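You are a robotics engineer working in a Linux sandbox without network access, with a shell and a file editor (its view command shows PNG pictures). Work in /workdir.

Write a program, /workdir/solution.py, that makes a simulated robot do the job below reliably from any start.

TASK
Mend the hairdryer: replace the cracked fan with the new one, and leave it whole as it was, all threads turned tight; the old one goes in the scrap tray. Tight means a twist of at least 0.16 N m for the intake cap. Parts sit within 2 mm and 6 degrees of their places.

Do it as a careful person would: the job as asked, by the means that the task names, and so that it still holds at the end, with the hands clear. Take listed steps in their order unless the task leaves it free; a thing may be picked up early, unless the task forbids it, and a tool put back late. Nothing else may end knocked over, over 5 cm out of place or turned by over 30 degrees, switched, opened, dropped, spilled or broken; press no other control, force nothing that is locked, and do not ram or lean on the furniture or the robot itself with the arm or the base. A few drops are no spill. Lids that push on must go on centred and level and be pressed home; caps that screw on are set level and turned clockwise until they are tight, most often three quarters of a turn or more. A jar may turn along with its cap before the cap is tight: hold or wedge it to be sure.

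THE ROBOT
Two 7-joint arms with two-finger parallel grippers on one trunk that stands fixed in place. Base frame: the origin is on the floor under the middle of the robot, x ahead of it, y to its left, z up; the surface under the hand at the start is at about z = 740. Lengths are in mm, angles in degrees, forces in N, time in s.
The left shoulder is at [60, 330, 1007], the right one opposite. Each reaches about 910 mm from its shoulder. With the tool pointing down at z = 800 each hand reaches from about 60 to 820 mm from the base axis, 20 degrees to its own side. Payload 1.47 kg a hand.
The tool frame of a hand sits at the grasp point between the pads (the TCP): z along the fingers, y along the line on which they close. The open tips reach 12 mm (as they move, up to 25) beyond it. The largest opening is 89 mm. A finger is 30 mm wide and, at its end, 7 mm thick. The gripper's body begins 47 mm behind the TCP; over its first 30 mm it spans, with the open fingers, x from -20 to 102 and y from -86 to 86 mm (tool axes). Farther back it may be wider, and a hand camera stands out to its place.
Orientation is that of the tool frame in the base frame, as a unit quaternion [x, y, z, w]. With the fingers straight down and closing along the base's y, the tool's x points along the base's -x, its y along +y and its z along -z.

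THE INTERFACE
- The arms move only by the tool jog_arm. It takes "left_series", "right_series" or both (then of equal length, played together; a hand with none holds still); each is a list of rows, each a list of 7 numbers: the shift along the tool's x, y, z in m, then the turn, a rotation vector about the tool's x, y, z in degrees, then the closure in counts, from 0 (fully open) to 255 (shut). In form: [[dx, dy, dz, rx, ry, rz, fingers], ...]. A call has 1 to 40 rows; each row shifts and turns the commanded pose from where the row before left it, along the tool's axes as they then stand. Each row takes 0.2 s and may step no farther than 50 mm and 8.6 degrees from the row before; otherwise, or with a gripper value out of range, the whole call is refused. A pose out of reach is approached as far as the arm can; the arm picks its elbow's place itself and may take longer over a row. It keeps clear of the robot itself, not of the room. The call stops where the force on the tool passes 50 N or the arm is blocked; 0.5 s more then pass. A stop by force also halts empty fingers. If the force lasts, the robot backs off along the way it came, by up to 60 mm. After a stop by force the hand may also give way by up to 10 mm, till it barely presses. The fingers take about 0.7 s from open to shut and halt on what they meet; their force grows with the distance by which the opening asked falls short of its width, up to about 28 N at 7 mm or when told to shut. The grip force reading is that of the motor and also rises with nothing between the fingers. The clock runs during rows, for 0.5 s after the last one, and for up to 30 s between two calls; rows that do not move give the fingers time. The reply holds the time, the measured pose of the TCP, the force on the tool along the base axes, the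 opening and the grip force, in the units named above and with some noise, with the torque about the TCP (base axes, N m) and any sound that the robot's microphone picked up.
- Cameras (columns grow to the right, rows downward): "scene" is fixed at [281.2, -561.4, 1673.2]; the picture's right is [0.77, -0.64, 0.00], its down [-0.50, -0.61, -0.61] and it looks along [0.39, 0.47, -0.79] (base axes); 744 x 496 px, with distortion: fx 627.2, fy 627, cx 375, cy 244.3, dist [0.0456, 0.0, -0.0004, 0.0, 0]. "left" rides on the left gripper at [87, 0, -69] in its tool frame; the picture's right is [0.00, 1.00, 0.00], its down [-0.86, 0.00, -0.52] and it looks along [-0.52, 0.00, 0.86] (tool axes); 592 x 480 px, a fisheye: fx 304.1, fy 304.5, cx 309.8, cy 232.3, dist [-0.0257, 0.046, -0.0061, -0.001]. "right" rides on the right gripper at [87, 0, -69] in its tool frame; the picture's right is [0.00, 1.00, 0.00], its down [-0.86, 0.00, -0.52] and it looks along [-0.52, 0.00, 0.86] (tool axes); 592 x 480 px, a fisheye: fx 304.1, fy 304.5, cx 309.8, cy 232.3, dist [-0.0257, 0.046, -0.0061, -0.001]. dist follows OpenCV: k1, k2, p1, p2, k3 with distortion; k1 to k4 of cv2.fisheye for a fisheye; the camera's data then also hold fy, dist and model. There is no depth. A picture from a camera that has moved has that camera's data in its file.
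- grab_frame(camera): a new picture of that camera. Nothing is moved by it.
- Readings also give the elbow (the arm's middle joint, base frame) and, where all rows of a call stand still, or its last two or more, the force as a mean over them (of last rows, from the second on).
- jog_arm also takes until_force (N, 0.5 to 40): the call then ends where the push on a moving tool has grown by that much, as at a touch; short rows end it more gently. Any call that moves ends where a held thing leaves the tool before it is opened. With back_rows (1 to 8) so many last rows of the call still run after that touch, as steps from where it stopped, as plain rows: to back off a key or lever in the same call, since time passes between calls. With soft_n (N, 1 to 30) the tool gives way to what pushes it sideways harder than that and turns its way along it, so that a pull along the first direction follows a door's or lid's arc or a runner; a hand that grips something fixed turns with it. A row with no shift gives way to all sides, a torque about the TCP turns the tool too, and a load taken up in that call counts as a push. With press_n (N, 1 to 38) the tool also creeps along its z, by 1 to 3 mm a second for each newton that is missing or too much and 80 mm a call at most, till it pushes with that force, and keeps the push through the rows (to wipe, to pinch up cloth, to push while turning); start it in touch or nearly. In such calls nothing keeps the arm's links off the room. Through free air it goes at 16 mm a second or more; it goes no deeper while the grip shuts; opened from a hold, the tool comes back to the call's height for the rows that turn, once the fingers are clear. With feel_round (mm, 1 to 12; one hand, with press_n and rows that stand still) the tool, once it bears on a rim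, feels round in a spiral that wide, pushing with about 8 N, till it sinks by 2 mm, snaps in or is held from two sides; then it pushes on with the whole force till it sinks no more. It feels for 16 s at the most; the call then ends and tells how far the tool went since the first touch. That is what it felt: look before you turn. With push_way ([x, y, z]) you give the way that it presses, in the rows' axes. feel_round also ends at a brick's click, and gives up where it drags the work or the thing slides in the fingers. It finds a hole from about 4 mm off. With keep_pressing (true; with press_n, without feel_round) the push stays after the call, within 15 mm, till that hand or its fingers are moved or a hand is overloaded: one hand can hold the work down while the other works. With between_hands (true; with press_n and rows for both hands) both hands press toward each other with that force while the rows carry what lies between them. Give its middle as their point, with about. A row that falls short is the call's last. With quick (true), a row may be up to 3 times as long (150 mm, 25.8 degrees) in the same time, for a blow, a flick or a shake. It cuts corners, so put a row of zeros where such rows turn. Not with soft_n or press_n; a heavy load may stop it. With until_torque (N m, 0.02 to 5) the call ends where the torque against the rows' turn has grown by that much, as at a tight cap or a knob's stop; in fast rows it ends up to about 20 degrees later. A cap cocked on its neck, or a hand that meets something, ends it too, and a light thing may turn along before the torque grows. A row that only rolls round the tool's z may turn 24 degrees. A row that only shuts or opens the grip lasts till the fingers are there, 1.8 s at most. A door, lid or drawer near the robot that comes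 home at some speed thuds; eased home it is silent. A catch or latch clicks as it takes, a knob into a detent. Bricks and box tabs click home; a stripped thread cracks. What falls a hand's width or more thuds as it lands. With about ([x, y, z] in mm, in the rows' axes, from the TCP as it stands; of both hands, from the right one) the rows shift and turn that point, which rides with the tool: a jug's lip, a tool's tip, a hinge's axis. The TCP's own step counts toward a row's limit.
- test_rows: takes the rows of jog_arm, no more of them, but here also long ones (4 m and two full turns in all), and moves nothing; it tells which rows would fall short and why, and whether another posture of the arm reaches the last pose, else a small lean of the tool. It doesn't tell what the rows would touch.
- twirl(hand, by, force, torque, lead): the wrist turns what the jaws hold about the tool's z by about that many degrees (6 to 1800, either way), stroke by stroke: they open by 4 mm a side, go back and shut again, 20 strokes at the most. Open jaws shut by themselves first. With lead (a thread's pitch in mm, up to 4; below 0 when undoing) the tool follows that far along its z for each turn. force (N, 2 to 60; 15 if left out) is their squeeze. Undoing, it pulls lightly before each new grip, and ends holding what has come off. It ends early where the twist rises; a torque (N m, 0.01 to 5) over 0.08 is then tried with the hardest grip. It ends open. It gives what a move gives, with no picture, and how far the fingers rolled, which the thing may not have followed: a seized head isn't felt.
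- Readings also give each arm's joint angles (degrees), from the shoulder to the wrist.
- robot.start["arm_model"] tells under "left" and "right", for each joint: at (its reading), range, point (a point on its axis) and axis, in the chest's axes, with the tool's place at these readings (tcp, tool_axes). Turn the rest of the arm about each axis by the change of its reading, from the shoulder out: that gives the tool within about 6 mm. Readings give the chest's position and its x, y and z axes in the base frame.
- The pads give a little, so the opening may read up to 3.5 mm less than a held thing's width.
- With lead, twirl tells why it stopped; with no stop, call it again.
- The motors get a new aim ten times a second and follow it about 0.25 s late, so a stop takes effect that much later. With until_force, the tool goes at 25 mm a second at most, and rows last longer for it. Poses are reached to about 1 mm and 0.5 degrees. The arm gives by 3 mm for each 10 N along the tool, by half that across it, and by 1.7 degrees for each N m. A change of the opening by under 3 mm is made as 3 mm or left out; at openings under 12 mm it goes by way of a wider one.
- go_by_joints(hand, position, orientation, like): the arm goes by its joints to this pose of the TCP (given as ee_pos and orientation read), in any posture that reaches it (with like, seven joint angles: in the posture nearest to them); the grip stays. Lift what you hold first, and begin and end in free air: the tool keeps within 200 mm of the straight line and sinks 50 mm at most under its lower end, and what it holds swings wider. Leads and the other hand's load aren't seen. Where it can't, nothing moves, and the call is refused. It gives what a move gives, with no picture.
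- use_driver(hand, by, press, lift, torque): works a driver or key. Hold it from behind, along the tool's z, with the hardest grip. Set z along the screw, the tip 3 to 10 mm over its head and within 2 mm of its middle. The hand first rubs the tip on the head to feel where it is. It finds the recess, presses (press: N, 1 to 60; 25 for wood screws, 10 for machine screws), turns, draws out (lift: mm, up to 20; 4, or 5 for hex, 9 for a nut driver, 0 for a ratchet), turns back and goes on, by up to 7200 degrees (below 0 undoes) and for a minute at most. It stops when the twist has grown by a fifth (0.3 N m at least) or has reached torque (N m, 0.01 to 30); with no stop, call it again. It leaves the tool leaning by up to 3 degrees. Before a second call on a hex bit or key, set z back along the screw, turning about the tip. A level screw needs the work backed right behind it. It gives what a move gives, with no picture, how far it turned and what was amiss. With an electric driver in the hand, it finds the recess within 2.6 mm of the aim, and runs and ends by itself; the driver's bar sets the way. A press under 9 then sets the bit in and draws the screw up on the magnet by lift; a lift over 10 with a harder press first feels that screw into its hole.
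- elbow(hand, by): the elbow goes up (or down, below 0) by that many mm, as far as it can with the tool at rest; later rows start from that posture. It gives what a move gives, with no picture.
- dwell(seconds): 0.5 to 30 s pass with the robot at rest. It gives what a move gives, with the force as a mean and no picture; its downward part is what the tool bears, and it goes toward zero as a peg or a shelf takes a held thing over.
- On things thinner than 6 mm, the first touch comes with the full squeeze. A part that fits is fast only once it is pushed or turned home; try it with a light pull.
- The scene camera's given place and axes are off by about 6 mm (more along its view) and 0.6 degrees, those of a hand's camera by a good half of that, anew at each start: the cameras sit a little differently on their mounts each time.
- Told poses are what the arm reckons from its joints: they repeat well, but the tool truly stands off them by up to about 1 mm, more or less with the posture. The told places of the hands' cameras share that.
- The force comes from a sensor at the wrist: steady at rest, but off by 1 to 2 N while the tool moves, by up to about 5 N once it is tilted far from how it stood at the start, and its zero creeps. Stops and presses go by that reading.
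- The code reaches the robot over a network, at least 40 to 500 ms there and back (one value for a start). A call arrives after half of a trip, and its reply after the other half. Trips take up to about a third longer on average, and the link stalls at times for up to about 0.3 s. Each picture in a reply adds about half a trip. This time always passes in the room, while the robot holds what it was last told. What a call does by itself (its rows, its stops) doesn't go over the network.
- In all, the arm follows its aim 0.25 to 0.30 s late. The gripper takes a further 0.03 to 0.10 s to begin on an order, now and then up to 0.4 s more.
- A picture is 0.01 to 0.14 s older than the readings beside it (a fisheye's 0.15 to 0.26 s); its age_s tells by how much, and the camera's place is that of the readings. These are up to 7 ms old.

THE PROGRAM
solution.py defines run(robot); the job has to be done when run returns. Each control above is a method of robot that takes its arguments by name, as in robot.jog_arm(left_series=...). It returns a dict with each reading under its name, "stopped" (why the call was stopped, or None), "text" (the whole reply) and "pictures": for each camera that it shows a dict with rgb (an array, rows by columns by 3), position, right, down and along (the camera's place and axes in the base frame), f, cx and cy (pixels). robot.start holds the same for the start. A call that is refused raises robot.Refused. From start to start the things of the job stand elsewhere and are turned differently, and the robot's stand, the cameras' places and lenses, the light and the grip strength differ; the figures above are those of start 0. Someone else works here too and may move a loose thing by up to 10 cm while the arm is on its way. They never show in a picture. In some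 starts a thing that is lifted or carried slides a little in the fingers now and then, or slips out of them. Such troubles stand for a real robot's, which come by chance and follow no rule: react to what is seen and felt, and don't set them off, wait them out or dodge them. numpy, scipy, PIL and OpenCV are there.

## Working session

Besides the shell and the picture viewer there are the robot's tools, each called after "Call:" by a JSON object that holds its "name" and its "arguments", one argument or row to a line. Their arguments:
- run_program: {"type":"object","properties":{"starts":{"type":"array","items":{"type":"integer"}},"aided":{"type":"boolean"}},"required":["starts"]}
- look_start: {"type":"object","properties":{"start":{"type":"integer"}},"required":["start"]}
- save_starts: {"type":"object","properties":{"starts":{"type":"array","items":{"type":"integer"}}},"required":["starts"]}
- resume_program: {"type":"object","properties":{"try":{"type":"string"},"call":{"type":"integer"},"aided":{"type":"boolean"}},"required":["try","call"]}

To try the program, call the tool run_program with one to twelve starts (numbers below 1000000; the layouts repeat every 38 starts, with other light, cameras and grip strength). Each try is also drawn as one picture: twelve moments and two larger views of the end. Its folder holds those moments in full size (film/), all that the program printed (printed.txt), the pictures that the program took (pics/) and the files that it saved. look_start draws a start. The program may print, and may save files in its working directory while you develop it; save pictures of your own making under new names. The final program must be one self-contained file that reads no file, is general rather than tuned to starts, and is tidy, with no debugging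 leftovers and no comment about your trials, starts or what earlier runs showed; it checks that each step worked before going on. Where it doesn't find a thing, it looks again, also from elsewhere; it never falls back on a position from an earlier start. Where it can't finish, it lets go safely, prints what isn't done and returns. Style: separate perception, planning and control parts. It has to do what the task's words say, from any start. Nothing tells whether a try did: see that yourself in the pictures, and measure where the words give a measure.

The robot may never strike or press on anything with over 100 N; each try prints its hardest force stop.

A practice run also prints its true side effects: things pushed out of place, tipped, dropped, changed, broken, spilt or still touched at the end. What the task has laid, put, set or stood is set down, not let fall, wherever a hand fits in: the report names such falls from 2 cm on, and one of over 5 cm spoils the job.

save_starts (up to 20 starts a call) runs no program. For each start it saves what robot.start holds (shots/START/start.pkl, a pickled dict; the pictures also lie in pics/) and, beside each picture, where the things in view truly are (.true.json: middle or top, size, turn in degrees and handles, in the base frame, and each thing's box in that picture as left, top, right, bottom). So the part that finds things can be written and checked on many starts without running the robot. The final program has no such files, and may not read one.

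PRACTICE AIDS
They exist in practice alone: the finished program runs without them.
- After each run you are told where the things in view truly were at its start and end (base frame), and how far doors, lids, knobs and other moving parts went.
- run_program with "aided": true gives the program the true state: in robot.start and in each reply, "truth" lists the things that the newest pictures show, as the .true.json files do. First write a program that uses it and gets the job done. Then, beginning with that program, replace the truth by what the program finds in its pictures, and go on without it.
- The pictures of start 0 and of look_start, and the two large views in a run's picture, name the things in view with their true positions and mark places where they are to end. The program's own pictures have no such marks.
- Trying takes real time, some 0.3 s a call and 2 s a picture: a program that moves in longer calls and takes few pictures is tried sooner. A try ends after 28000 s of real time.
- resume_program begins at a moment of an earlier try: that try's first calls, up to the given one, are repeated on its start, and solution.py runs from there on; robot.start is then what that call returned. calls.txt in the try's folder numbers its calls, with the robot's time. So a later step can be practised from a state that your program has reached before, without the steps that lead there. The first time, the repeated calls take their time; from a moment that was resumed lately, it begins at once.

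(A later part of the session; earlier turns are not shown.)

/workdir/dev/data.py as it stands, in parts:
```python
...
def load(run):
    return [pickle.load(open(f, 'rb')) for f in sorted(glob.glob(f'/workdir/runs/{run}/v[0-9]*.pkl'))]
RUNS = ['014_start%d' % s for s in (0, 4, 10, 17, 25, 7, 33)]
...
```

```bash
cd /workdir; ls; ls dev; cat dev/p0_head.py dev/p0b_geo.py dev/p1_cam.py dev/data.py
```

```text
dev
pics
runs
shots
solution.py
start0
data.py
e1.py
e10.py
e11.py
e12.py
e13.py
e2.py
e3.py
e4.py
e5.py
e6.py
e7.py
e8.py
e9.py
mont.py
mounts.pkl
p0_head.py
p0b_geo.py
p1_cam.py
t1.py
xlib.py
"""Mend a hairdryer that stands nose down in a service stand: swap its cracked fan.

From the top, the dryer carries a screwed intake cap, a fan guard (with the lint
screen and the air filter on its pin) and the fan, which sits on the motor shaft.
Lengths are in mm, angles in degrees, forces in N; all in the robot's base frame.
"""
from dataclasses import dataclass, field

import cv2
import numpy as np
from scipy import ndimage
from scipy.optimize import least_squares
from scipy.spatial.transform import Rotation

TABLE = 740.0
UP = np.array([0.0, 0.0, 1.0])

CAMERA_AT = np.array([86.7, 0.0, -69.7])
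DEBUG = []

@dataclass
class Pose:
    """A place and an orientation."""
    place: np.ndarray
    turn: Rotation = field(default_factory=Rotation.identity)

    def apply(self, points):
        return self.place + points @ self.turn.as_matrix().T

    def inverse(self):
        return Pose(-self.turn.inv().apply(self.place), self.turn.inv())

    def __mul__(self, other):
        return Pose(self.apply(other.place), self.turn * other.turn)

# ---------------------------------------------------------------------------
# Perception: cameras and colours
# ---------------------------------------------------------------------------

class View:
    """A hand camera's picture, with the camera placed by the tool's reading and a mount."""

    def __init__(self, picture, tool, opening, mount=None):
        self.lens = picture
        self.tool, self.opening = tool, opening
        self.told_axes = np.array([picture["right"], picture["down"], picture["along"]], float).T
        self.set_mount(np.zeros(6) if mount is None else mount)
        self.rgb = balance(picture["rgb"])
        self.colours = Colours(self.rgb)

    def set_mount(self, mount):
        """`mount` corrects the nominal camera: a shift and a rotation vector, in its own axes."""
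        self.origin = self.tool.apply(CAMERA_AT) + self.told_axes @ mount[:3]
        self.axes = self.told_axes @ Rotation.from_rotvec(mount[3:], degrees=True).as_matrix()

    def _bend(self, angle):
        k = self.lens["dist"]
        a2 = angle * angle
        return angle * (1 + a2 * (k[0] + a2 * (k[1] + a2 * (k[2] + a2 * k[3]))))

    def project(self, points):
        c = (points - self.origin) @ self.axes
        side = np.maximum(np.hypot(c[..., 0], c[..., 1]), 1e-9)
        scale = self._bend(np.minimum(np.arctan2(side, c[..., 2]), 1.6)) / side
        return np.stack([self.lens["cx"] + self.lens["f"] * c[..., 0] * scale,
                         self.lens["cy"] + self.lens["fy"] * c[..., 1] * scale], -1)

    def on_plane(self, pixels, z):
        """Where the rays through these pixels meet the level plane at height z."""
        pixels = np.asarray(pixels, float)
        x = (pixels[..., 0] - self.lens["cx"]) / self.lens["f"]
        y = (pixels[..., 1] - self.lens["cy"]) / self.lens["fy"]
        bent = np.maximum(np.hypot(x, y), 1e-9)
        angles = np.linspace(0, 1.6, 800)
        angle = np.interp(bent, self._bend(angles), angles)
        rays = np.stack([x * np.sin(angle) / bent, y * np.sin(angle) / bent, np.cos(angle)], -1) @ self.axes.T
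        return self.origin + rays * ((z - self.origin[2]) / np.minimum(rays[..., 2:], -1e-3))

    def sample(self, image, points):
        return sample(image, self.project(points))


def sample(image, pixels):
    """Interpolated values of an image at an array of pixels; zero outside of it."""
    flat = pixels.reshape(-1, 2).astype(np.float32)
    count = len(flat)
    flat = np.pad(flat, ((0, -count % 1024), (0, 0))).reshape(-1, 1024, 2)
    values = cv2.remap(image.astype(np.float32, copy=False), flat, None, cv2.INTER_LINEAR)
    return values.reshape((-1,) + image.shape[2:])[:count].reshape(pixels.shape[:-1] + image.shape[2:])


def balance(rgb):
    """Scale the channels so that the wooden table, which fills most of a picture, reads 1."""
    rgb = rgb.astype(np.float32) + 6
    top = rgb[:rgb.shape[0] * 3 // 5:3, ::3].reshape(-1, 3)
    warm = top[(top[:, 0] > 1.05 * top[:, 1]) & (top[:, 1] > 1.12 * top[:, 2]) & (top[:, 1] > 45)]
    return rgb / np.median(warm if len(warm) > 500 else top, axis=0)


class Colours:
    """Masks of the colours that matter, from log ratios against the table's wood."""

    def __init__(self, rgb):
        r, g, b = np.log(cv2.GaussianBlur(rgb, (0, 0), 1.0)).transpose(2, 0, 1)
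        red, yellow = r - g, g - b
        self.red, self.yellow, self.g = red, yellow, g
        self.wood = (np.abs(red) < 0.1) & (np.abs(yellow) < 0.15) & (g > -0.6) & (g < 0.35)


def calibrate(views):
    """Find a hand camera's mount: the one under which the table's grain agrees in all views."""
    middle = np.mean([v.tool.place[:2] for v in views], axis=0)
    span = np.arange(-260.0, 261.0)
    grid = np.stack([*np.meshgrid(middle[0] + span, middle[1] + span), np.full((521, 521), TABLE)], -1)
    spread = np.array([4, 4, 4, 0.5, 0.5, 0.5, 0.2, 0.2])
    state = np.zeros(8)

    def grain(view):
        wood = view.sample(view.colours.wood, grid) > 0.5
        grey = np.log(np.maximum(view.sample(view.rgb[..., 1], grid), 0.05))
        blur = lambda s: cv2.GaussianBlur(grey * wood, (0, 0), s) / (cv2.GaussianBlur(wood * 1.0, (0, 0), s) + 1e-6)
        image = np.clip(128 + 1500 * (blur(1.2) - blur(7)) * wood, 0, 255).astype(np.uint8)
        return image, ndimage.binary_erosion(ndimage.binary_closing(wood, iterations=3), iterations=16)

    def gaps(state, pairs):
        for view in views:
            view.set_mount(state[:6])
        slope = np.radians(state[6:])

        def on_table(view, pixels):
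            level = view.on_plane(pixels, TABLE)
            return view.on_plane(pixels, TABLE + ((level[:, :2] - middle) @ slope)[:, None])[:, :2]
        return np.vstack([on_table(a, pa) - on_table(b, pb) for a, pa, b, pb in pairs])

    for scale in (2.0, 0.6, 0.3):
        maps = [grain(view) for view in views]
        pairs = []
        for i, j in zip(*np.triu_indices(len(views), 1)):
            both = (maps[i][1] & maps[j][1]).astype(np.uint8)
            here = cv2.goodFeaturesToTrack(maps[i][0], 80, 0.03, 14, mask=both, blockSize=15)
            if here is None:
                continue
            flow = dict(winSize=(31, 31), maxLevel=2 if scale > 1 else 0)
            there = cv2.calcOpticalFlowPyrLK(maps[i][0], maps[j][0], here, None, **flow)[0]
            back = cv2.calcOpticalFlowPyrLK(maps[j][0], maps[i][0], there, None, **flow)[0]
            good = np.linalg.norm(back - here, axis=2)[:, 0] < 0.7
            ends = [np.c_[p[good, 0] + middle + span[0], np.full(good.sum(), TABLE)] for p in (here, there)]
            pairs.append((views[i], views[i].project(ends[0]), views[j], views[j].project(ends[1])))
        if sum(len(pair[1]) for pair in pairs) < 30:
            return None
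        state = least_squares(lambda s: np.r_[gaps(s, pairs).ravel() / scale, s / spread], state, loss="cauchy").x
        agreeing = np.count_nonzero(np.linalg.norm(gaps(state, pairs), axis=1) < 1.0)
    DEBUG.append((state, agreeing, sum(len(pair[1]) for pair in pairs), np.median(np.linalg.norm(gaps(state, pairs), axis=1))))
    return state[:6] if agreeing >= 30 else None

import pickle, glob, numpy as np
def load(run):
    return [pickle.load(open(f, 'rb')) for f in sorted(glob.glob(f'/workdir/runs/{run}/v[0-9]*.pkl'))]
RUNS = ['014_start%d' % s for s in (0, 4, 10, 17, 25, 7, 33)]
def tr(d, name):
    return next((t for t in d['truth'] if t['name'] == name), None)
```

```bash
cd /workdir; cat dev/xlib.py dev/e11.py; cat dev/t1.py; cat dev/mont.py
```

```text
import numpy as np, cv2, pickle, time
from scipy.spatial.transform import Rotation as Rot

def down(yaw):
    return Rot.from_euler('z', yaw, degrees=True) * Rot.from_quat([0, 1, 0, 0])

class Arm:
    def __init__(s, robot, hand):
        s.r, s.h = robot, hand
        s.last = robot.start
        s.grip = 0
        s.sync()
    def sync(s):
        s.cp, s.cR = s.p, s.R
    @property
    def p(s): return np.array(s.last[s.h + '_ee_pos'], float)
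    @property
    def R(s): return Rot.from_quat(s.last[s.h + '_orientation'])
    def show(s, tag):
        l = s.last; h = s.h
        e = (s.R * down(0).inv()).as_euler('xyz', degrees=True).round(1)
        extra = [k + '=' + str(v) for k, v in l.items() if not k.startswith(('left', 'right', 'chest', 'stopped')) and k not in ('t', 'text', 'truth', 'pictures', 'stopped')]
        print(tag, 'p', l[h+'_ee_pos'], 'e', e, 'F', l[h+'_wrist_force'], 'Mz', l[h+'_moment'][2], 'o', l[h+'_opening'], 'gf', l[h+'_grasp_force'], str(l['stopped'] or '')[:90], *extra)
    def jog(s, rows, **kw):
        s.last = s.r.jog_arm(**{s.h + '_series': [list(map(float, r[:6])) + [int(r[6])] for r in rows]}, **kw)
        return s.last
    def rows(s, p, R=None, step=30, turn=8):
        p0, R0 = s.cp, s.cR
        R = R0 if R is None else R
        d = np.array(p, float) - p0
        rv = (R0.inv() * R).as_rotvec(degrees=True)
        n = int(max(1, np.ceil(np.linalg.norm(d) / step), np.ceil(np.linalg.norm(rv) / turn)))
        out = []
        for i in range(n):
            Ri = R0 * Rot.from_rotvec(rv * i / n, degrees=True)
            out.append([*(Ri.inv().apply(d / n) / 1000), *(rv / n), s.grip])
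        s.cp, s.cR = np.array(p, float), R
        return out
    def go(s, p, R=None, step=30, turn=8, hold=0, quiet=False, **kw):
        rows = s.rows(p, R, step, turn) + [[0]*6 + [s.grip]] * hold
        for i in range(0, len(rows), 40):
            s.jog(rows[i:i+40], **kw)
            if s.last['stopped']:
                s.cp = s.p
                break
        if not quiet or s.last['stopped']: s.show('go %s' % np.round(p, 1))
    def fingers(s, g, n=1):
        s.grip = g
        s.jog([[0]*6 + [g]] * n); s.show('grip %d' % g)
    def pic(s, name, cam=None):
        r = s.r.grab_frame(camera=cam or s.h)
        r['arm'] = {k: v for k, v in s.last.items() if k not in ('pictures',)}
        pickle.dump({k: v for k, v in r.items()}, open(name + '.pkl', 'wb'))
        return r
def truth(rep, name):
    for t in rep['truth']:
        if t['name'] == name: return t
def T(r, *names):
    print('   TRUTH', [(t['name'], t.get('centre'), t['yaw'], t.get('tilt'), t.get('foot_top_z')) for t in r['truth'] if t['name'] in names])
SH = {'left': np.array([60., 330]), 'right': np.array([60., -330])}
LOG=open('log.txt','w')
def log(*a): print(*a, file=LOG); LOG.flush()
def yaw_for(h, xy):
    d = np.array(xy[:2]) - SH[h]
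    return np.degrees(np.arctan2(d[1], d[0])) + (45 if h == 'left' else -45)
def run(robot):
    try: run2(robot)
    except SystemExit: pass
def run2(robot):
    prev = {}
    tr = {t['name']: t for t in robot.start['truth']}
    c = np.array(tr['intake cap']['centre'][:2]); tray = np.array(tr['scrap']['top'][:2])
    arms = {h: Arm(robot, h) for h in SH}
    for a in arms.values(): a.show = lambda tag, a=a: (Arm.show(a, tag) if a.last['stopped'] and 'changed by as much' not in a.last['stopped'] and 'sank' not in a.last['stopped'] else None)
    w = 'right' if c[1] < -10 else 'left'; o = 'left' if w == 'right' else 'right'
    A, B = arms[w], arms[o]
    def home(a):
        a.grip = 0
        a.go([*a.cp[:2], max(a.cp[2], 980)]); a.go([330, SH[a.h][1], 1050], down(yaw_for(a.h, [330, SH[a.h][1]])))
    data = []
    def look(a, name, tag='look'):
        a.jog([[0]*6 + [a.grip]] * 2)
        r = robot.grab_frame(camera=a.h)
        h = a.h
        data.append(dict(hand=h, name=name, tag=tag, pic=r['pictures'][h], truth=r['truth'], p=a.p, q=a.last[h+'_orientation'], opening=a.last[h+'_opening'], joints=a.last[h+'_joint angles']))
        pickle.dump(data[-1], open('v%03d.pkl' % len(data), 'wb'))
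        if name is None: return
        t = truth(r, name)
        if t is None: t = truth(robot.grab_frame(camera='scene'), name)
        return t
    def inhand(a, name, tag):
        t = look(a, name, tag)
        if t is None: print('   ', name, tag, 'not seen', a.last[a.h+'_opening'], a.last['stopped']); raise SystemExit
        d = np.array(t['centre']) - a.p
        dl = a.R.inv().apply(d); ry = t['yaw'] - (a.R * down(0).inv()).as_euler('xyz', degrees=True)[2]
        if tag not in ('gripped', 'off', 'fitted') and name in prev and (np.abs(dl - prev[name][0]).max() > 2.6 or abs(t['tilt'] - prev[name][1]) > 1.5 or abs((ry - prev[name][2] + 180) % 360 - 180) > 20):
            print('SLIDE', name, tag, (dl - prev[name][0]).round(1), 'tilt', t['tilt'], 'dyaw', round((ry - prev[name][2] + 180) % 360 - 180), 'o', a.last[a.h+'_opening'], 'tcp', a.p, 'at', t['centre'])
        prev[name] = dl, t['tilt'], ry
        if np.linalg.norm(dl) > 45:
            a.last = robot.dwell(seconds=2); print(a.last['text'][-200:]); look(a, name); raise SystemExit
        log('   ', name, tag, 't', a.last['t'], 'off', d.round(1), 'tilt', t['tilt'], 'yaw', t['yaw'], 'o', a.last[a.h+'_opening'], 'gf', a.last[a.h+'_grasp_force'], 'z', a.p[2], a.last.get('sound', ''), a.last['stopped'] or '')
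        return d
    def exact(a, p):
        a.go(p, down(yaw_for(a.h, p)), hold=2)
        for k in range(2):
            e = np.array(p) - a.p
            if np.linalg.norm(e) < .4: break
            a.cp = a.p; a.cR = a.R; a.go(p, down(yaw_for(a.h, p)), hold=2)
    def travel(a, xy, z):
        a.go([*a.cp[:2], max(z, a.cp[2])], step=20); a.go([*xy, max(z, a.cp[2])], down(yaw_for(a.h, xy)), step=25)
    def pick(a, name, xy, dz, g, zt):
        a.grip = g
        for k in range(4):
            travel(a, xy, zt); t = look(a, name); q = np.array(t['centre'][:2])
            if np.linalg.norm(q - xy) > 3: print('MOVED', name, xy, q, 'while travelling', a.last['t']); xy = q; continue
            a.go([*xy, t['foot_top_z'][1] + 35]); t = look(a, name); q = np.array(t['centre'][:2])
            if np.linalg.norm(q - xy) > 3: print('MOVED', name, xy, q, 'while sinking', a.last['t']); xy = q; continue
            exact(a, [*xy, t['foot_top_z'][0] + dz]); t = look(a, name); q = np.array(t['centre'][:2])
            if np.linalg.norm(q - xy) > 3: print('MOVED', name, xy, q, 'at last', a.last['t']); xy = q; continue
            break
        a.fingers(255); inhand(a, name, 'gripped')
    def carry(a, name, xy, z):
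        a.go([*a.cp[:2], max(z, a.cp[2])], step=12); inhand(a, name, 'lifted')
        a.go([*xy, max(z, a.cp[2])], down(yaw_for(a.h, xy)), step=25); return inhand(a, name, 'carried')
    def put(a, name, xy, z, dz, g, floor=740):
        carry(a, name, xy, z)
        a.go([*xy, floor + dz + 15], step=20); inhand(a, name, 'lowered')
        a.go([*xy, floor + dz - 15], step=2, until_force=3); a.fingers(g); a.go(a.cp + [0, 0, 60]); look(a, name, 'put')
    def fit(a, name, z, dz, top, seat, g):
        carry(a, name, c, z)
        a.go([*c, top + dz + 8]); d = inhand(a, name, 'above')
        exact(a, [*(c - d[:2]), top + dz + 8]); 
        a.go([*(c - d[:2]), seat + dz - 8], step=2, until_force=4)
        if a.p[2] - dz - seat > 4: a.jog([[0]*6 + [255]] * 3, press_n=6, feel_round=4); a.cp = a.p
        inhand(a, name, 'fitted'); (print if a.p[2] - dz - seat > 2 else log)('seat', name, round(a.p[2] - dz - seat, 1))
        if g is not None: a.fingers(g); a.go([*c, top + 55]); look(a, name, 'put'); a.go([*c, 990])
    def turn_to(a, p, y0, y1):
        p0 = a.cp.copy(); n = int(abs(y1 - y0) // 100) + 1
        for k in range(1, n + 1): a.go(p0 + (np.array(p) - p0) * k / n, down(y0 + (y1 - y0) * k / n))
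    home(A); home(B)
    for a in (B, A):
        s = 1 if a.h == 'left' else -1; y0 = yaw_for(a.h, a.cp)
        for x, y, z, roll in ((420, 250, 1000, 35), (570, 250, 1000, 35), (560, 110, 1000, 125), (490, 190, 1050, 215), (470, 110, 1000, 305)):
            p = [x, s * y, z]; y1 = yaw_for(a.h, p) + s * (roll - 45)
            turn_to(a, p, y0, y1); y0 = y1; look(a, None, 'survey')
        turn_to(a, [330, s * 330, 1050], y0, yaw_for(a.h, [330, s * 330]))
    A.go([*c, 1000], down(yaw_for(w, c))); look(A, 'intake cap'); A.go([*c, 970]); look(A, 'intake cap'); exact(A, [*c, 920]); A.fingers(255); inhand(A, 'intake cap', 'gripped')
    for k in range(3):
        A.last = robot.twirl(hand=w, by=-720, force=30, lead=-3); log(A.last['stopped'], A.last['fingers rolled'], A.last['t'])
        if A.last['stopped']: break
    A.sync(); inhand(A, 'intake cap', 'off'); A.go([*c, 1000], step=10); inhand(A, 'intake cap', 'up')
    y = (A.cR * down(0).inv()).as_euler('xyz', degrees=True)[2]; j7 = A.last[w + '_joint angles'][6]
    sg = 1 if w == 'left' else -1; y0 = yaw_for(w, c); guess = y0 + sg * (j7 + 135); y = guess + (y - guess + 180) % 360 - 180
    for k in (1, 2, 3): A.go(A.cp, down(y + (y0 - y) * k / 3))
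    pc, pg = c + [-130, -120], c + [-235, -130]
    if w == 'right': pc, pg = c + [-130, -120], c + [-150, -250]
    put(A, 'intake cap', pc, 1000, 55, 0)
    pick(A, 'fan guard', c, 26, 50, 980); put(A, 'fan guard', pg, 950, 26, 50)
    pick(A, 'cracked fan', c, 26, 70, 950)
    A.go([*c, 950]); look(A, None, 'motor')
    if np.linalg.norm(tray - SH[w]) < 700: put(A, 'cracked fan', tray, 950, 26, 100, 744)
    else:
        pr = c + [-20, -130]
        if np.linalg.norm(pr - SH[w]) > 700: pr = c + [-120, -10]
        pr = max([c + [-125, -20], c + [-125, 40], c + [-60, -105]], key=lambda p: min(60, np.linalg.norm(p - tr['new fan']['centre'][:2]) - 40) - 100 * (max(np.linalg.norm(p - SH[h]) for h in SH) > 700))
        put(A, 'cracked fan', pr, 950, 26, 70); home(A)
        pick(B, 'cracked fan', pr, 26, 70, 980); put(B, 'cracked fan', tray, 900, 26, 100, 744); home(B)
    f = np.array(tr['new fan']['centre'][:2])
    A.grip = 0; travel(A, c, 980); A.go([*c, 935]); look(A, None, 'bare')
    if np.linalg.norm(f - SH[w]) > 700:
        pr = c + [-125, 20]; home(A); pick(B, 'new fan', f, 26, 70, 980); put(B, 'new fan', pr, 900, 26, 70); home(B); f = pr
    pick(A, 'new fan', f, 26, 70, 980)
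    fit(A, 'new fan', 950, 26, 899, 879, 70)
    pick(A, 'fan guard', pg, 26, 50, 960); fit(A, 'fan guard', 950, 26, 901, 874, 50)
    pick(A, 'intake cap', pc, 55, 0, 990); fit(A, 'intake cap', 1005, 55, 930, 871, None)
    A.last = robot.twirl(hand=w, by=900, force=30, lead=3, torque=0.25); log(A.last['stopped'], A.last['fingers rolled'], A.last['t'])
    A.sync(); A.grip = 0; A.go([*c, 975]); look(A, 'intake cap', 'put')
from data import *
import time
exec(''.join(open(f).read() for f in ('p0_head.py','p0b_geo.py','p1_cam.py')))
np.set_printoptions(suppress=True, precision=2, linewidth=200)
def view(d, m=None): return View(d['pic'], Pose(d['p'], Rotation.from_quat(d['q'])), d['opening'], m)
M={}
for run in RUNS:
    D=load(run)
    for h in ('left','right'):
        ds=[d for d in D if d['hand']==h and d['tag']=='survey']
        t=time.time(); M[run,h]=calibrate([view(d) for d in ds]); t=time.time()-t
        a=DEBUG[-1]; calibrate([view(d) for d in ds[:4]]); b=DEBUG[-1]
        print(run[4:],h,a[0],a[1:3],round(a[3],2),'%.1fs'%t,'| 4 views diff',(b[0]-a[0])[:6])
pickle.dump(M,open('mounts.pkl','wb'))
import sys,pickle,cv2,numpy as np
d=sys.argv[1]; names=sys.argv[2:]
ims=[]
for n in names:
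    r=pickle.load(open(f'{d}/{n}.pkl','rb'))
    im=list(r['pictures'].values())[0]['rgb'][:,:,::-1].copy()
    im=cv2.resize(im,(592,480)); cv2.putText(im,n,(5,20),0,0.7,(0,255,255),2); ims.append(im)
w=3 if len(ims)>4 else 2
while len(ims)%w: ims.append(ims[0]*0)
cv2.imwrite('/tmp/m.png',np.vstack([np.hstack(ims[i:i+w]) for i in range(0,len(ims),w)]))
```

```bash
cd /workdir/dev; cat > vm.py <<'EOF'
import sys, cv2, numpy as np
from data import *
def mont(ims, w=3, size=(592,480), out='/tmp/m.png'):
    ims=[cv2.resize(i,size,interpolation=cv2.INTER_AREA if i.shape[1]>size[0] else cv2.INTER_CUBIC) for i in ims]
    while len(ims)%w: ims.append(ims[0]*0)
    cv2.imwrite(out,np.vstack([np.hstack(ims[i:i+w]) for i in range(0,len(ims),w)]))
if __name__=='__main__':
    D=load(sys.argv[1]); ims=[]
    for i in map(int,sys.argv[2:]):
        d=D[i]; im=d['pic']['rgb'][:,:,::-1].copy(); cv2.putText(im,f"{i} {d['tag']} {d['name']} z{d['p'][2]:.0f}",(5,20),0,0.7,(0,255,255),2); ims.append(im)
    mont(ims)
EOF
python -c "
from data import *
D=load(RUNS[0])
for i,d in enumerate(D): print(i,d['hand'][0],d['tag'],d['name'],d['p'].round(0),d['opening'],end=' | ')
print(); print(D[0]['truth']); print({k:v for k,v in D[0]['pic'].items() if k!='rgb'})
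"; python vm.py 014_start0 5 6 7 10 11 12
```

```text
0 l survey None [ 420.  250. 1000.] 88.8 | 1 l survey None [ 570.  250. 1000.] 88.8 | 2 l survey None [ 560.  110. 1000.] 88.8 | 3 l survey None [ 490.  189. 1050.] 88.8 | 4 l survey None [ 470.  110. 1001.] 88.8 | 5 r survey None [ 419. -250. 1000.] 88.8 | 6 r survey None [ 569. -249.  999.] 88.8 | 7 r survey None [ 559. -108. 1000.] 88.8 | 8 r survey None [ 489. -189. 1050.] 88.8 | 9 r survey None [ 469. -110. 1000.] 88.8 | 10 r look intake cap [ 653.  -49. 1002.] 88.8 | 11 r look intake cap [653. -49. 971.] 88.8 | 12 r gripped intake cap [655. -50. 920.] 56.9 | 13 r off intake cap [656. -50. 931.] 56.9 | 14 r up intake cap [ 655.  -50. 1000.] 56.9 | 15 r lifted intake cap [ 655.  -50. 1000.] 56.9 | 16 r carried intake cap [ 525. -170.  999.] 56.9 | 17 r lowered intake cap [ 526. -170.  810.] 56.9 | 18 r put intake cap [ 525. -170.  854.] 88.8 | 19 r look fan guard [654. -50. 980.] 72.0 | 20 r look fan guard [654. -49. 962.] 72.0 | 21 r look fan guard [655. -50. 900.] 72.0 | 22 r gripped fan guard [656. -50. 900.] 46.8 | 23 r lifted fan guard [656. -50. 950.] 46.8 | 24 r carried fan guard [ 506. -300.  950.] 46.8 | 25 r lowered fan guard [ 506. -300.  781.] 46.8 | 26 r put fan guard [ 507. -300.  826.] 72.0 | 27 r look cracked fan [654. -49. 950.] 64.8 | 28 r look cracked fan [654. -49. 936.] 64.8 | 29 r look cracked fan [655. -50. 905.] 64.8 | 30 r gripped cracked fan [655. -50. 905.] 37.2 | 31 r motor None [654. -50. 950.] 37.2 | 32 r lifted cracked fan [654. -50. 950.] 37.2 | 33 r carried cracked fan [ 674. -360.  950.] 37.2 | 34 r lowered cracked fan [ 674. -360.  786.] 37.2 | 35 r put cracked fan [ 674. -360.  829.] 54.5 | 36 r bare None [656. -50. 935.] 88.8 | 37 r look new fan [568.  68. 980.] 64.8 | 38 r look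 new fan [569.  68. 797.] 64.8 | 39 r look new fan [567.  68. 766.] 64.8 | 40 r gripped new fan [567.  68. 766.] 37.7 | 41 r lifted new fan [566.  69. 949.] 37.7 | 42 r carried new fan [654. -49. 950.] 37.7 | 43 r above new fan [655. -50. 933.] 37.7 | 44 r fitted new fan [655. -50. 905.] 37.7 | 45 r put new fan [655. -50. 953.] 64.8 | 46 r look fan guard [ 505. -300.  990.] 71.5 | 47 r look fan guard [ 505. -300.  829.] 71.5 | 48 r look fan guard [ 505. -300.  766.] 71.5 | 49 r gripped fan guard [ 505. -300.  766.] 46.8 | 50 r lifted fan guard [ 506. -300.  950.] 46.8 | 51 r carried fan guard [655. -49. 950.] 46.8 | 52 r above fan guard [654. -49. 934.] 46.8 | 53 r fitted fan guard [655. -50. 900.] 46.8 | 54 r put fan guard [655. -51. 956.] 72.0 | 55 r look intake cap [ 525. -170.  990.] 88.8 | 56 r look intake cap [ 525. -170.  846.] 88.8 | 57 r look intake cap [ 525. -170.  796.] 88.8 | 58 r gripped intake cap [ 525. -170.  796.] 56.9 | 59 r lifted intake cap [ 526. -169. 1006.] 56.9 | 60 r carried intake cap [ 656.  -49. 1005.] 56.9 | 61 r above intake cap [656. -50. 993.] 56.9 | 62 r fitted intake cap [655. -50. 927.] 56.9 | 63 r put intake cap [655. -50. 975.] 88.3 | 
[{'name': 'new fan', 'centre': [567.0, 68.0, 751.0], 'size': [38.0, 38.0, 22.0], 'yaw': 18.0, 'tilt': 0, 'foot_top_z': [740.0, 762.0]}, {'name': 'intake cap', 'centre': [655.0, -50.0, 901.0], 'size': [57.0, 57.0, 72.0], 'yaw': -90.0, 'tilt': 0, 'foot_top_z': [865.0, 937.0]}, {'name': 'scrap', 'top': [675.0, -360.0, 744.0], 'size': [144.0, 114.0], 'yaw': -90.0}, {'name': 'sediment cartridge', 'centre': [405.0, -50.0, 782.0], 'size': [36.0, 36.0, 85.0], 'yaw': -101.0, 'tilt': 0, 'foot_top_z': [740.0, 825.0]}]
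{'position': array([ 339.4,  216. , 1069.6]), 'right': array([-0.3882,  0.9215, -0.0025]), 'down': array([0.7889, 0.3338, 0.5159]), 'along': array([ 0.4764,  0.1983, -0.8566]), 'f': 304.1, 'cx': 309.8, 'cy': 232.3, 'fy': 304.5, 'dist': array([-0.0257,  0.046 , -0.0061, -0.001 ]), 'model': 'fisheye', 'age_s': 0.239}
```

View /tmp/m.png

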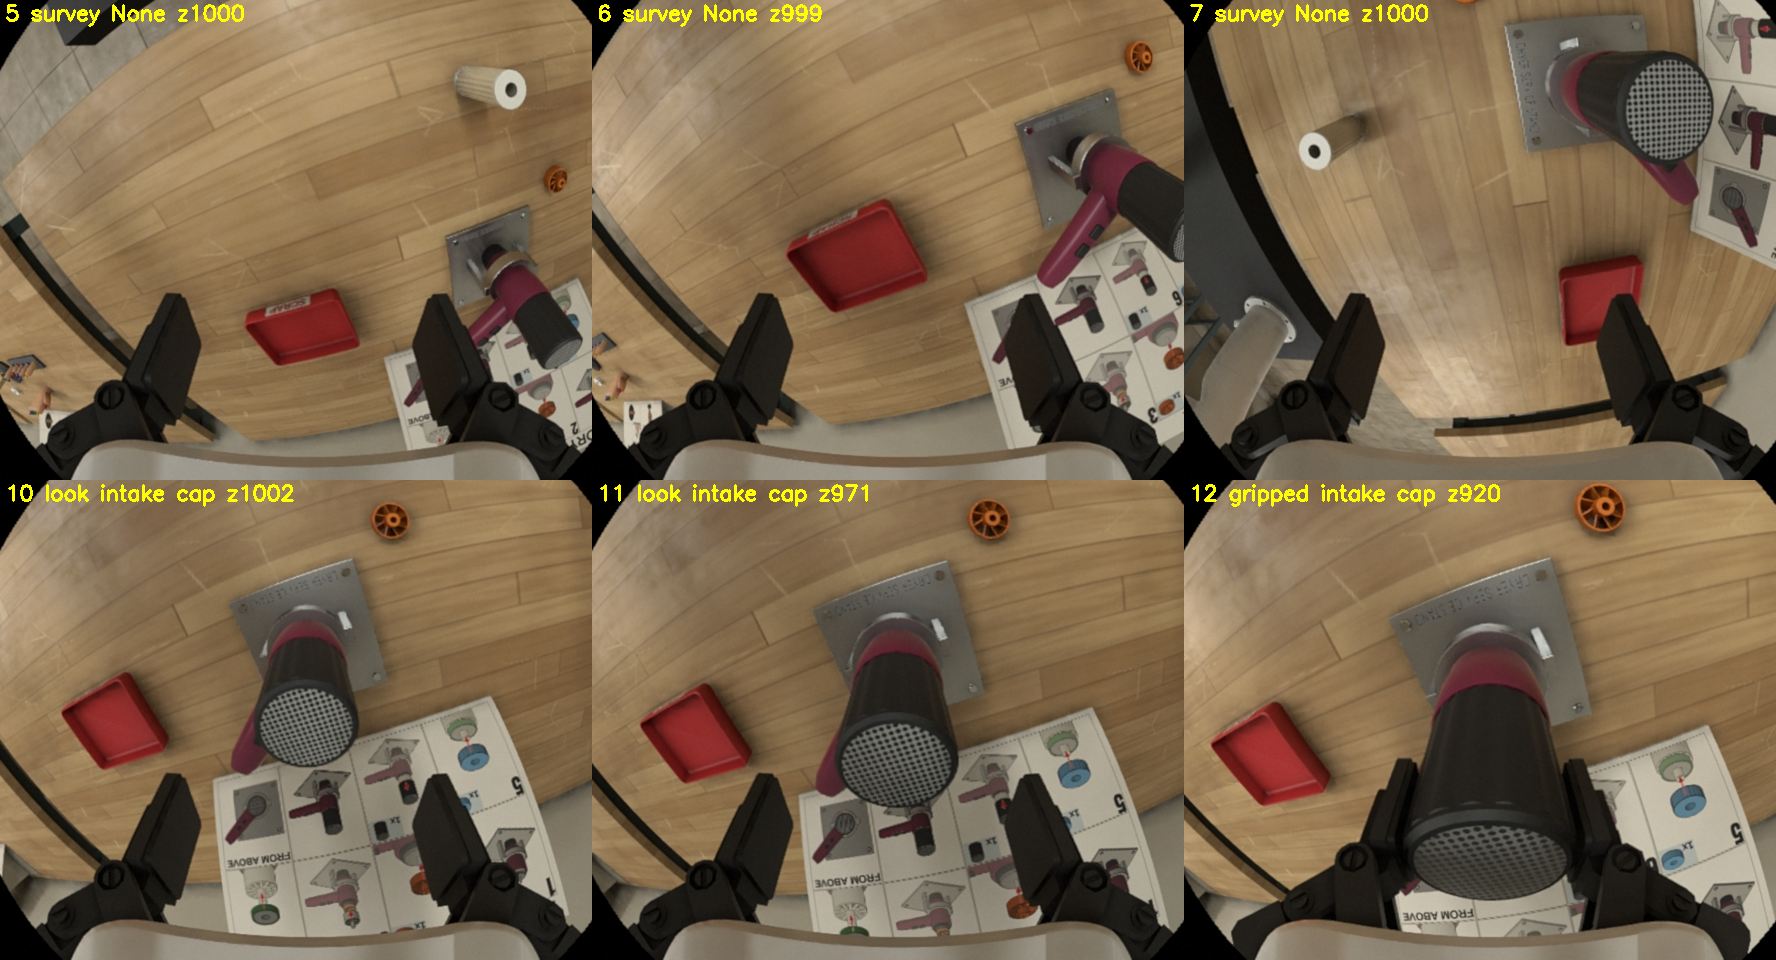

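```bash
cd /workdir/dev; python vm.py 014_start0 16 20 23 28 31 36 38 41 43 45 47 61
```

```text
(no output)
```

View /tmp/m.png

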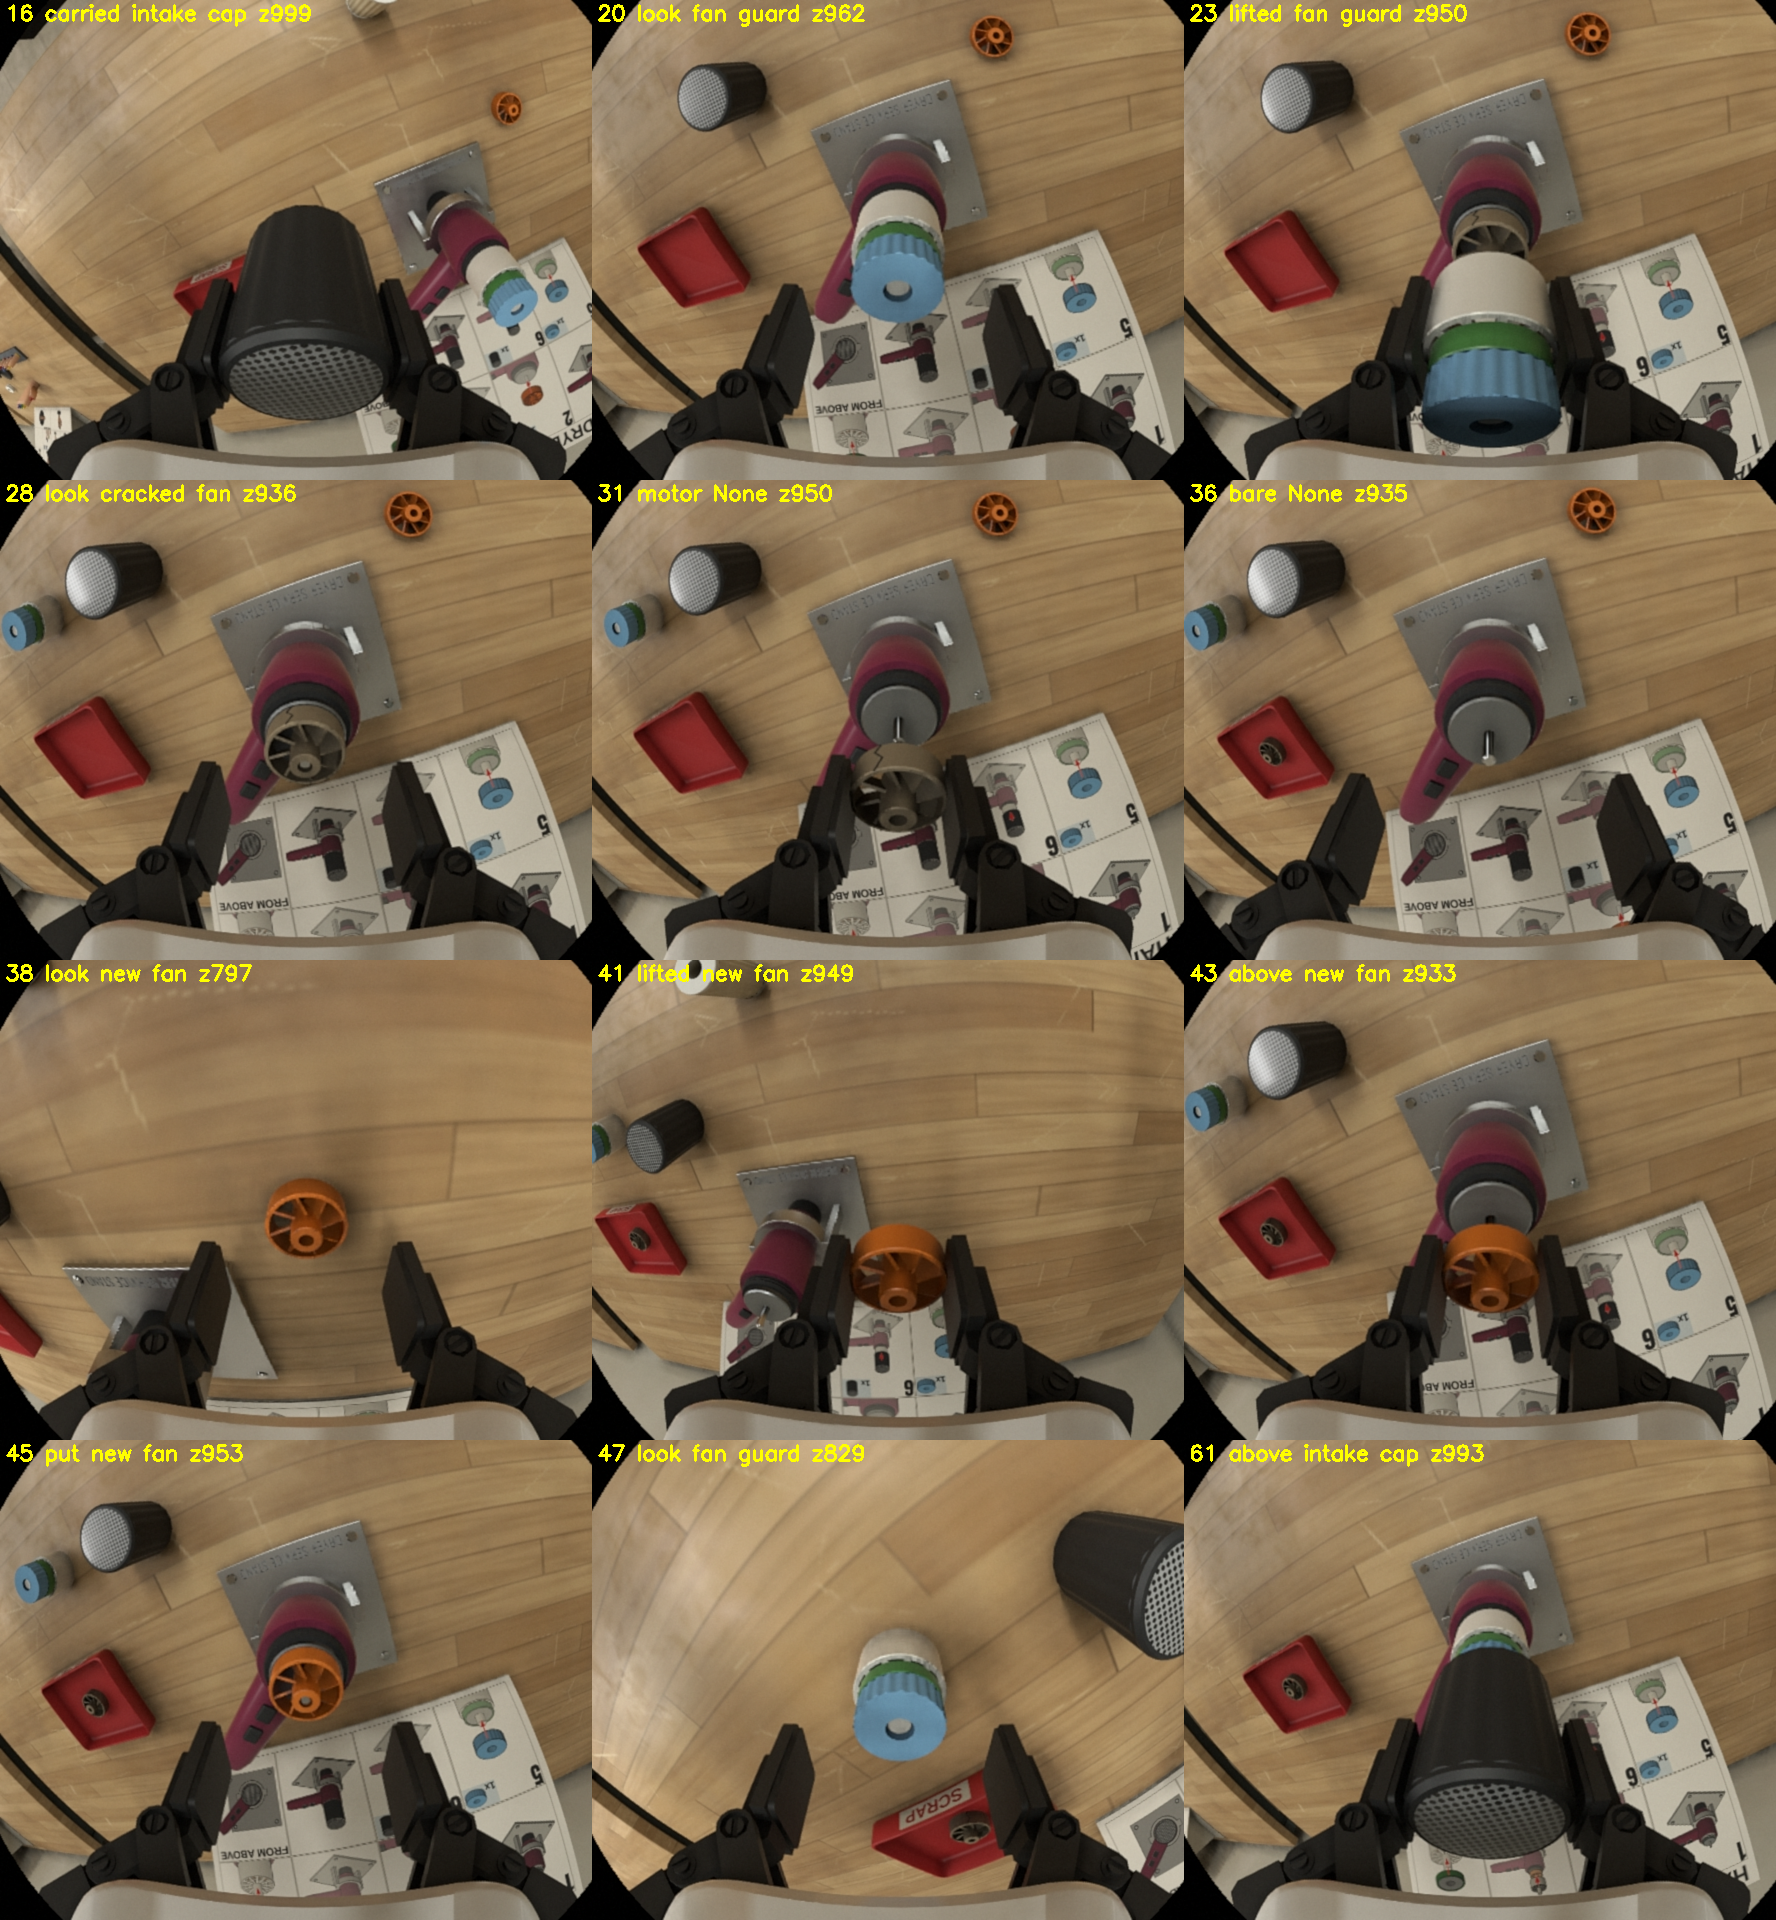

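```bash
cd /workdir/dev; cat > z1.py <<'EOF'
from vm import *
D=load('014_start0')
def crop(i,x0,y0,w):
    return D[i]['pic']['rgb'][y0:y0+w,x0:x0+w,::-1].astype(np.float32)
g=lambda a:(255*(a/255)**0.6).astype(np.uint8)
mont([g(crop(57,170,150,280)),g(crop(11,220,130,200)),g(crop(49,200,225,230)),g(crop(20,225,170,165)),g(crop(40,240,245,130)),g(crop(36,235,175,140))],3,(560,560))
EOF
python z1.py
```

```text
(no output)
```

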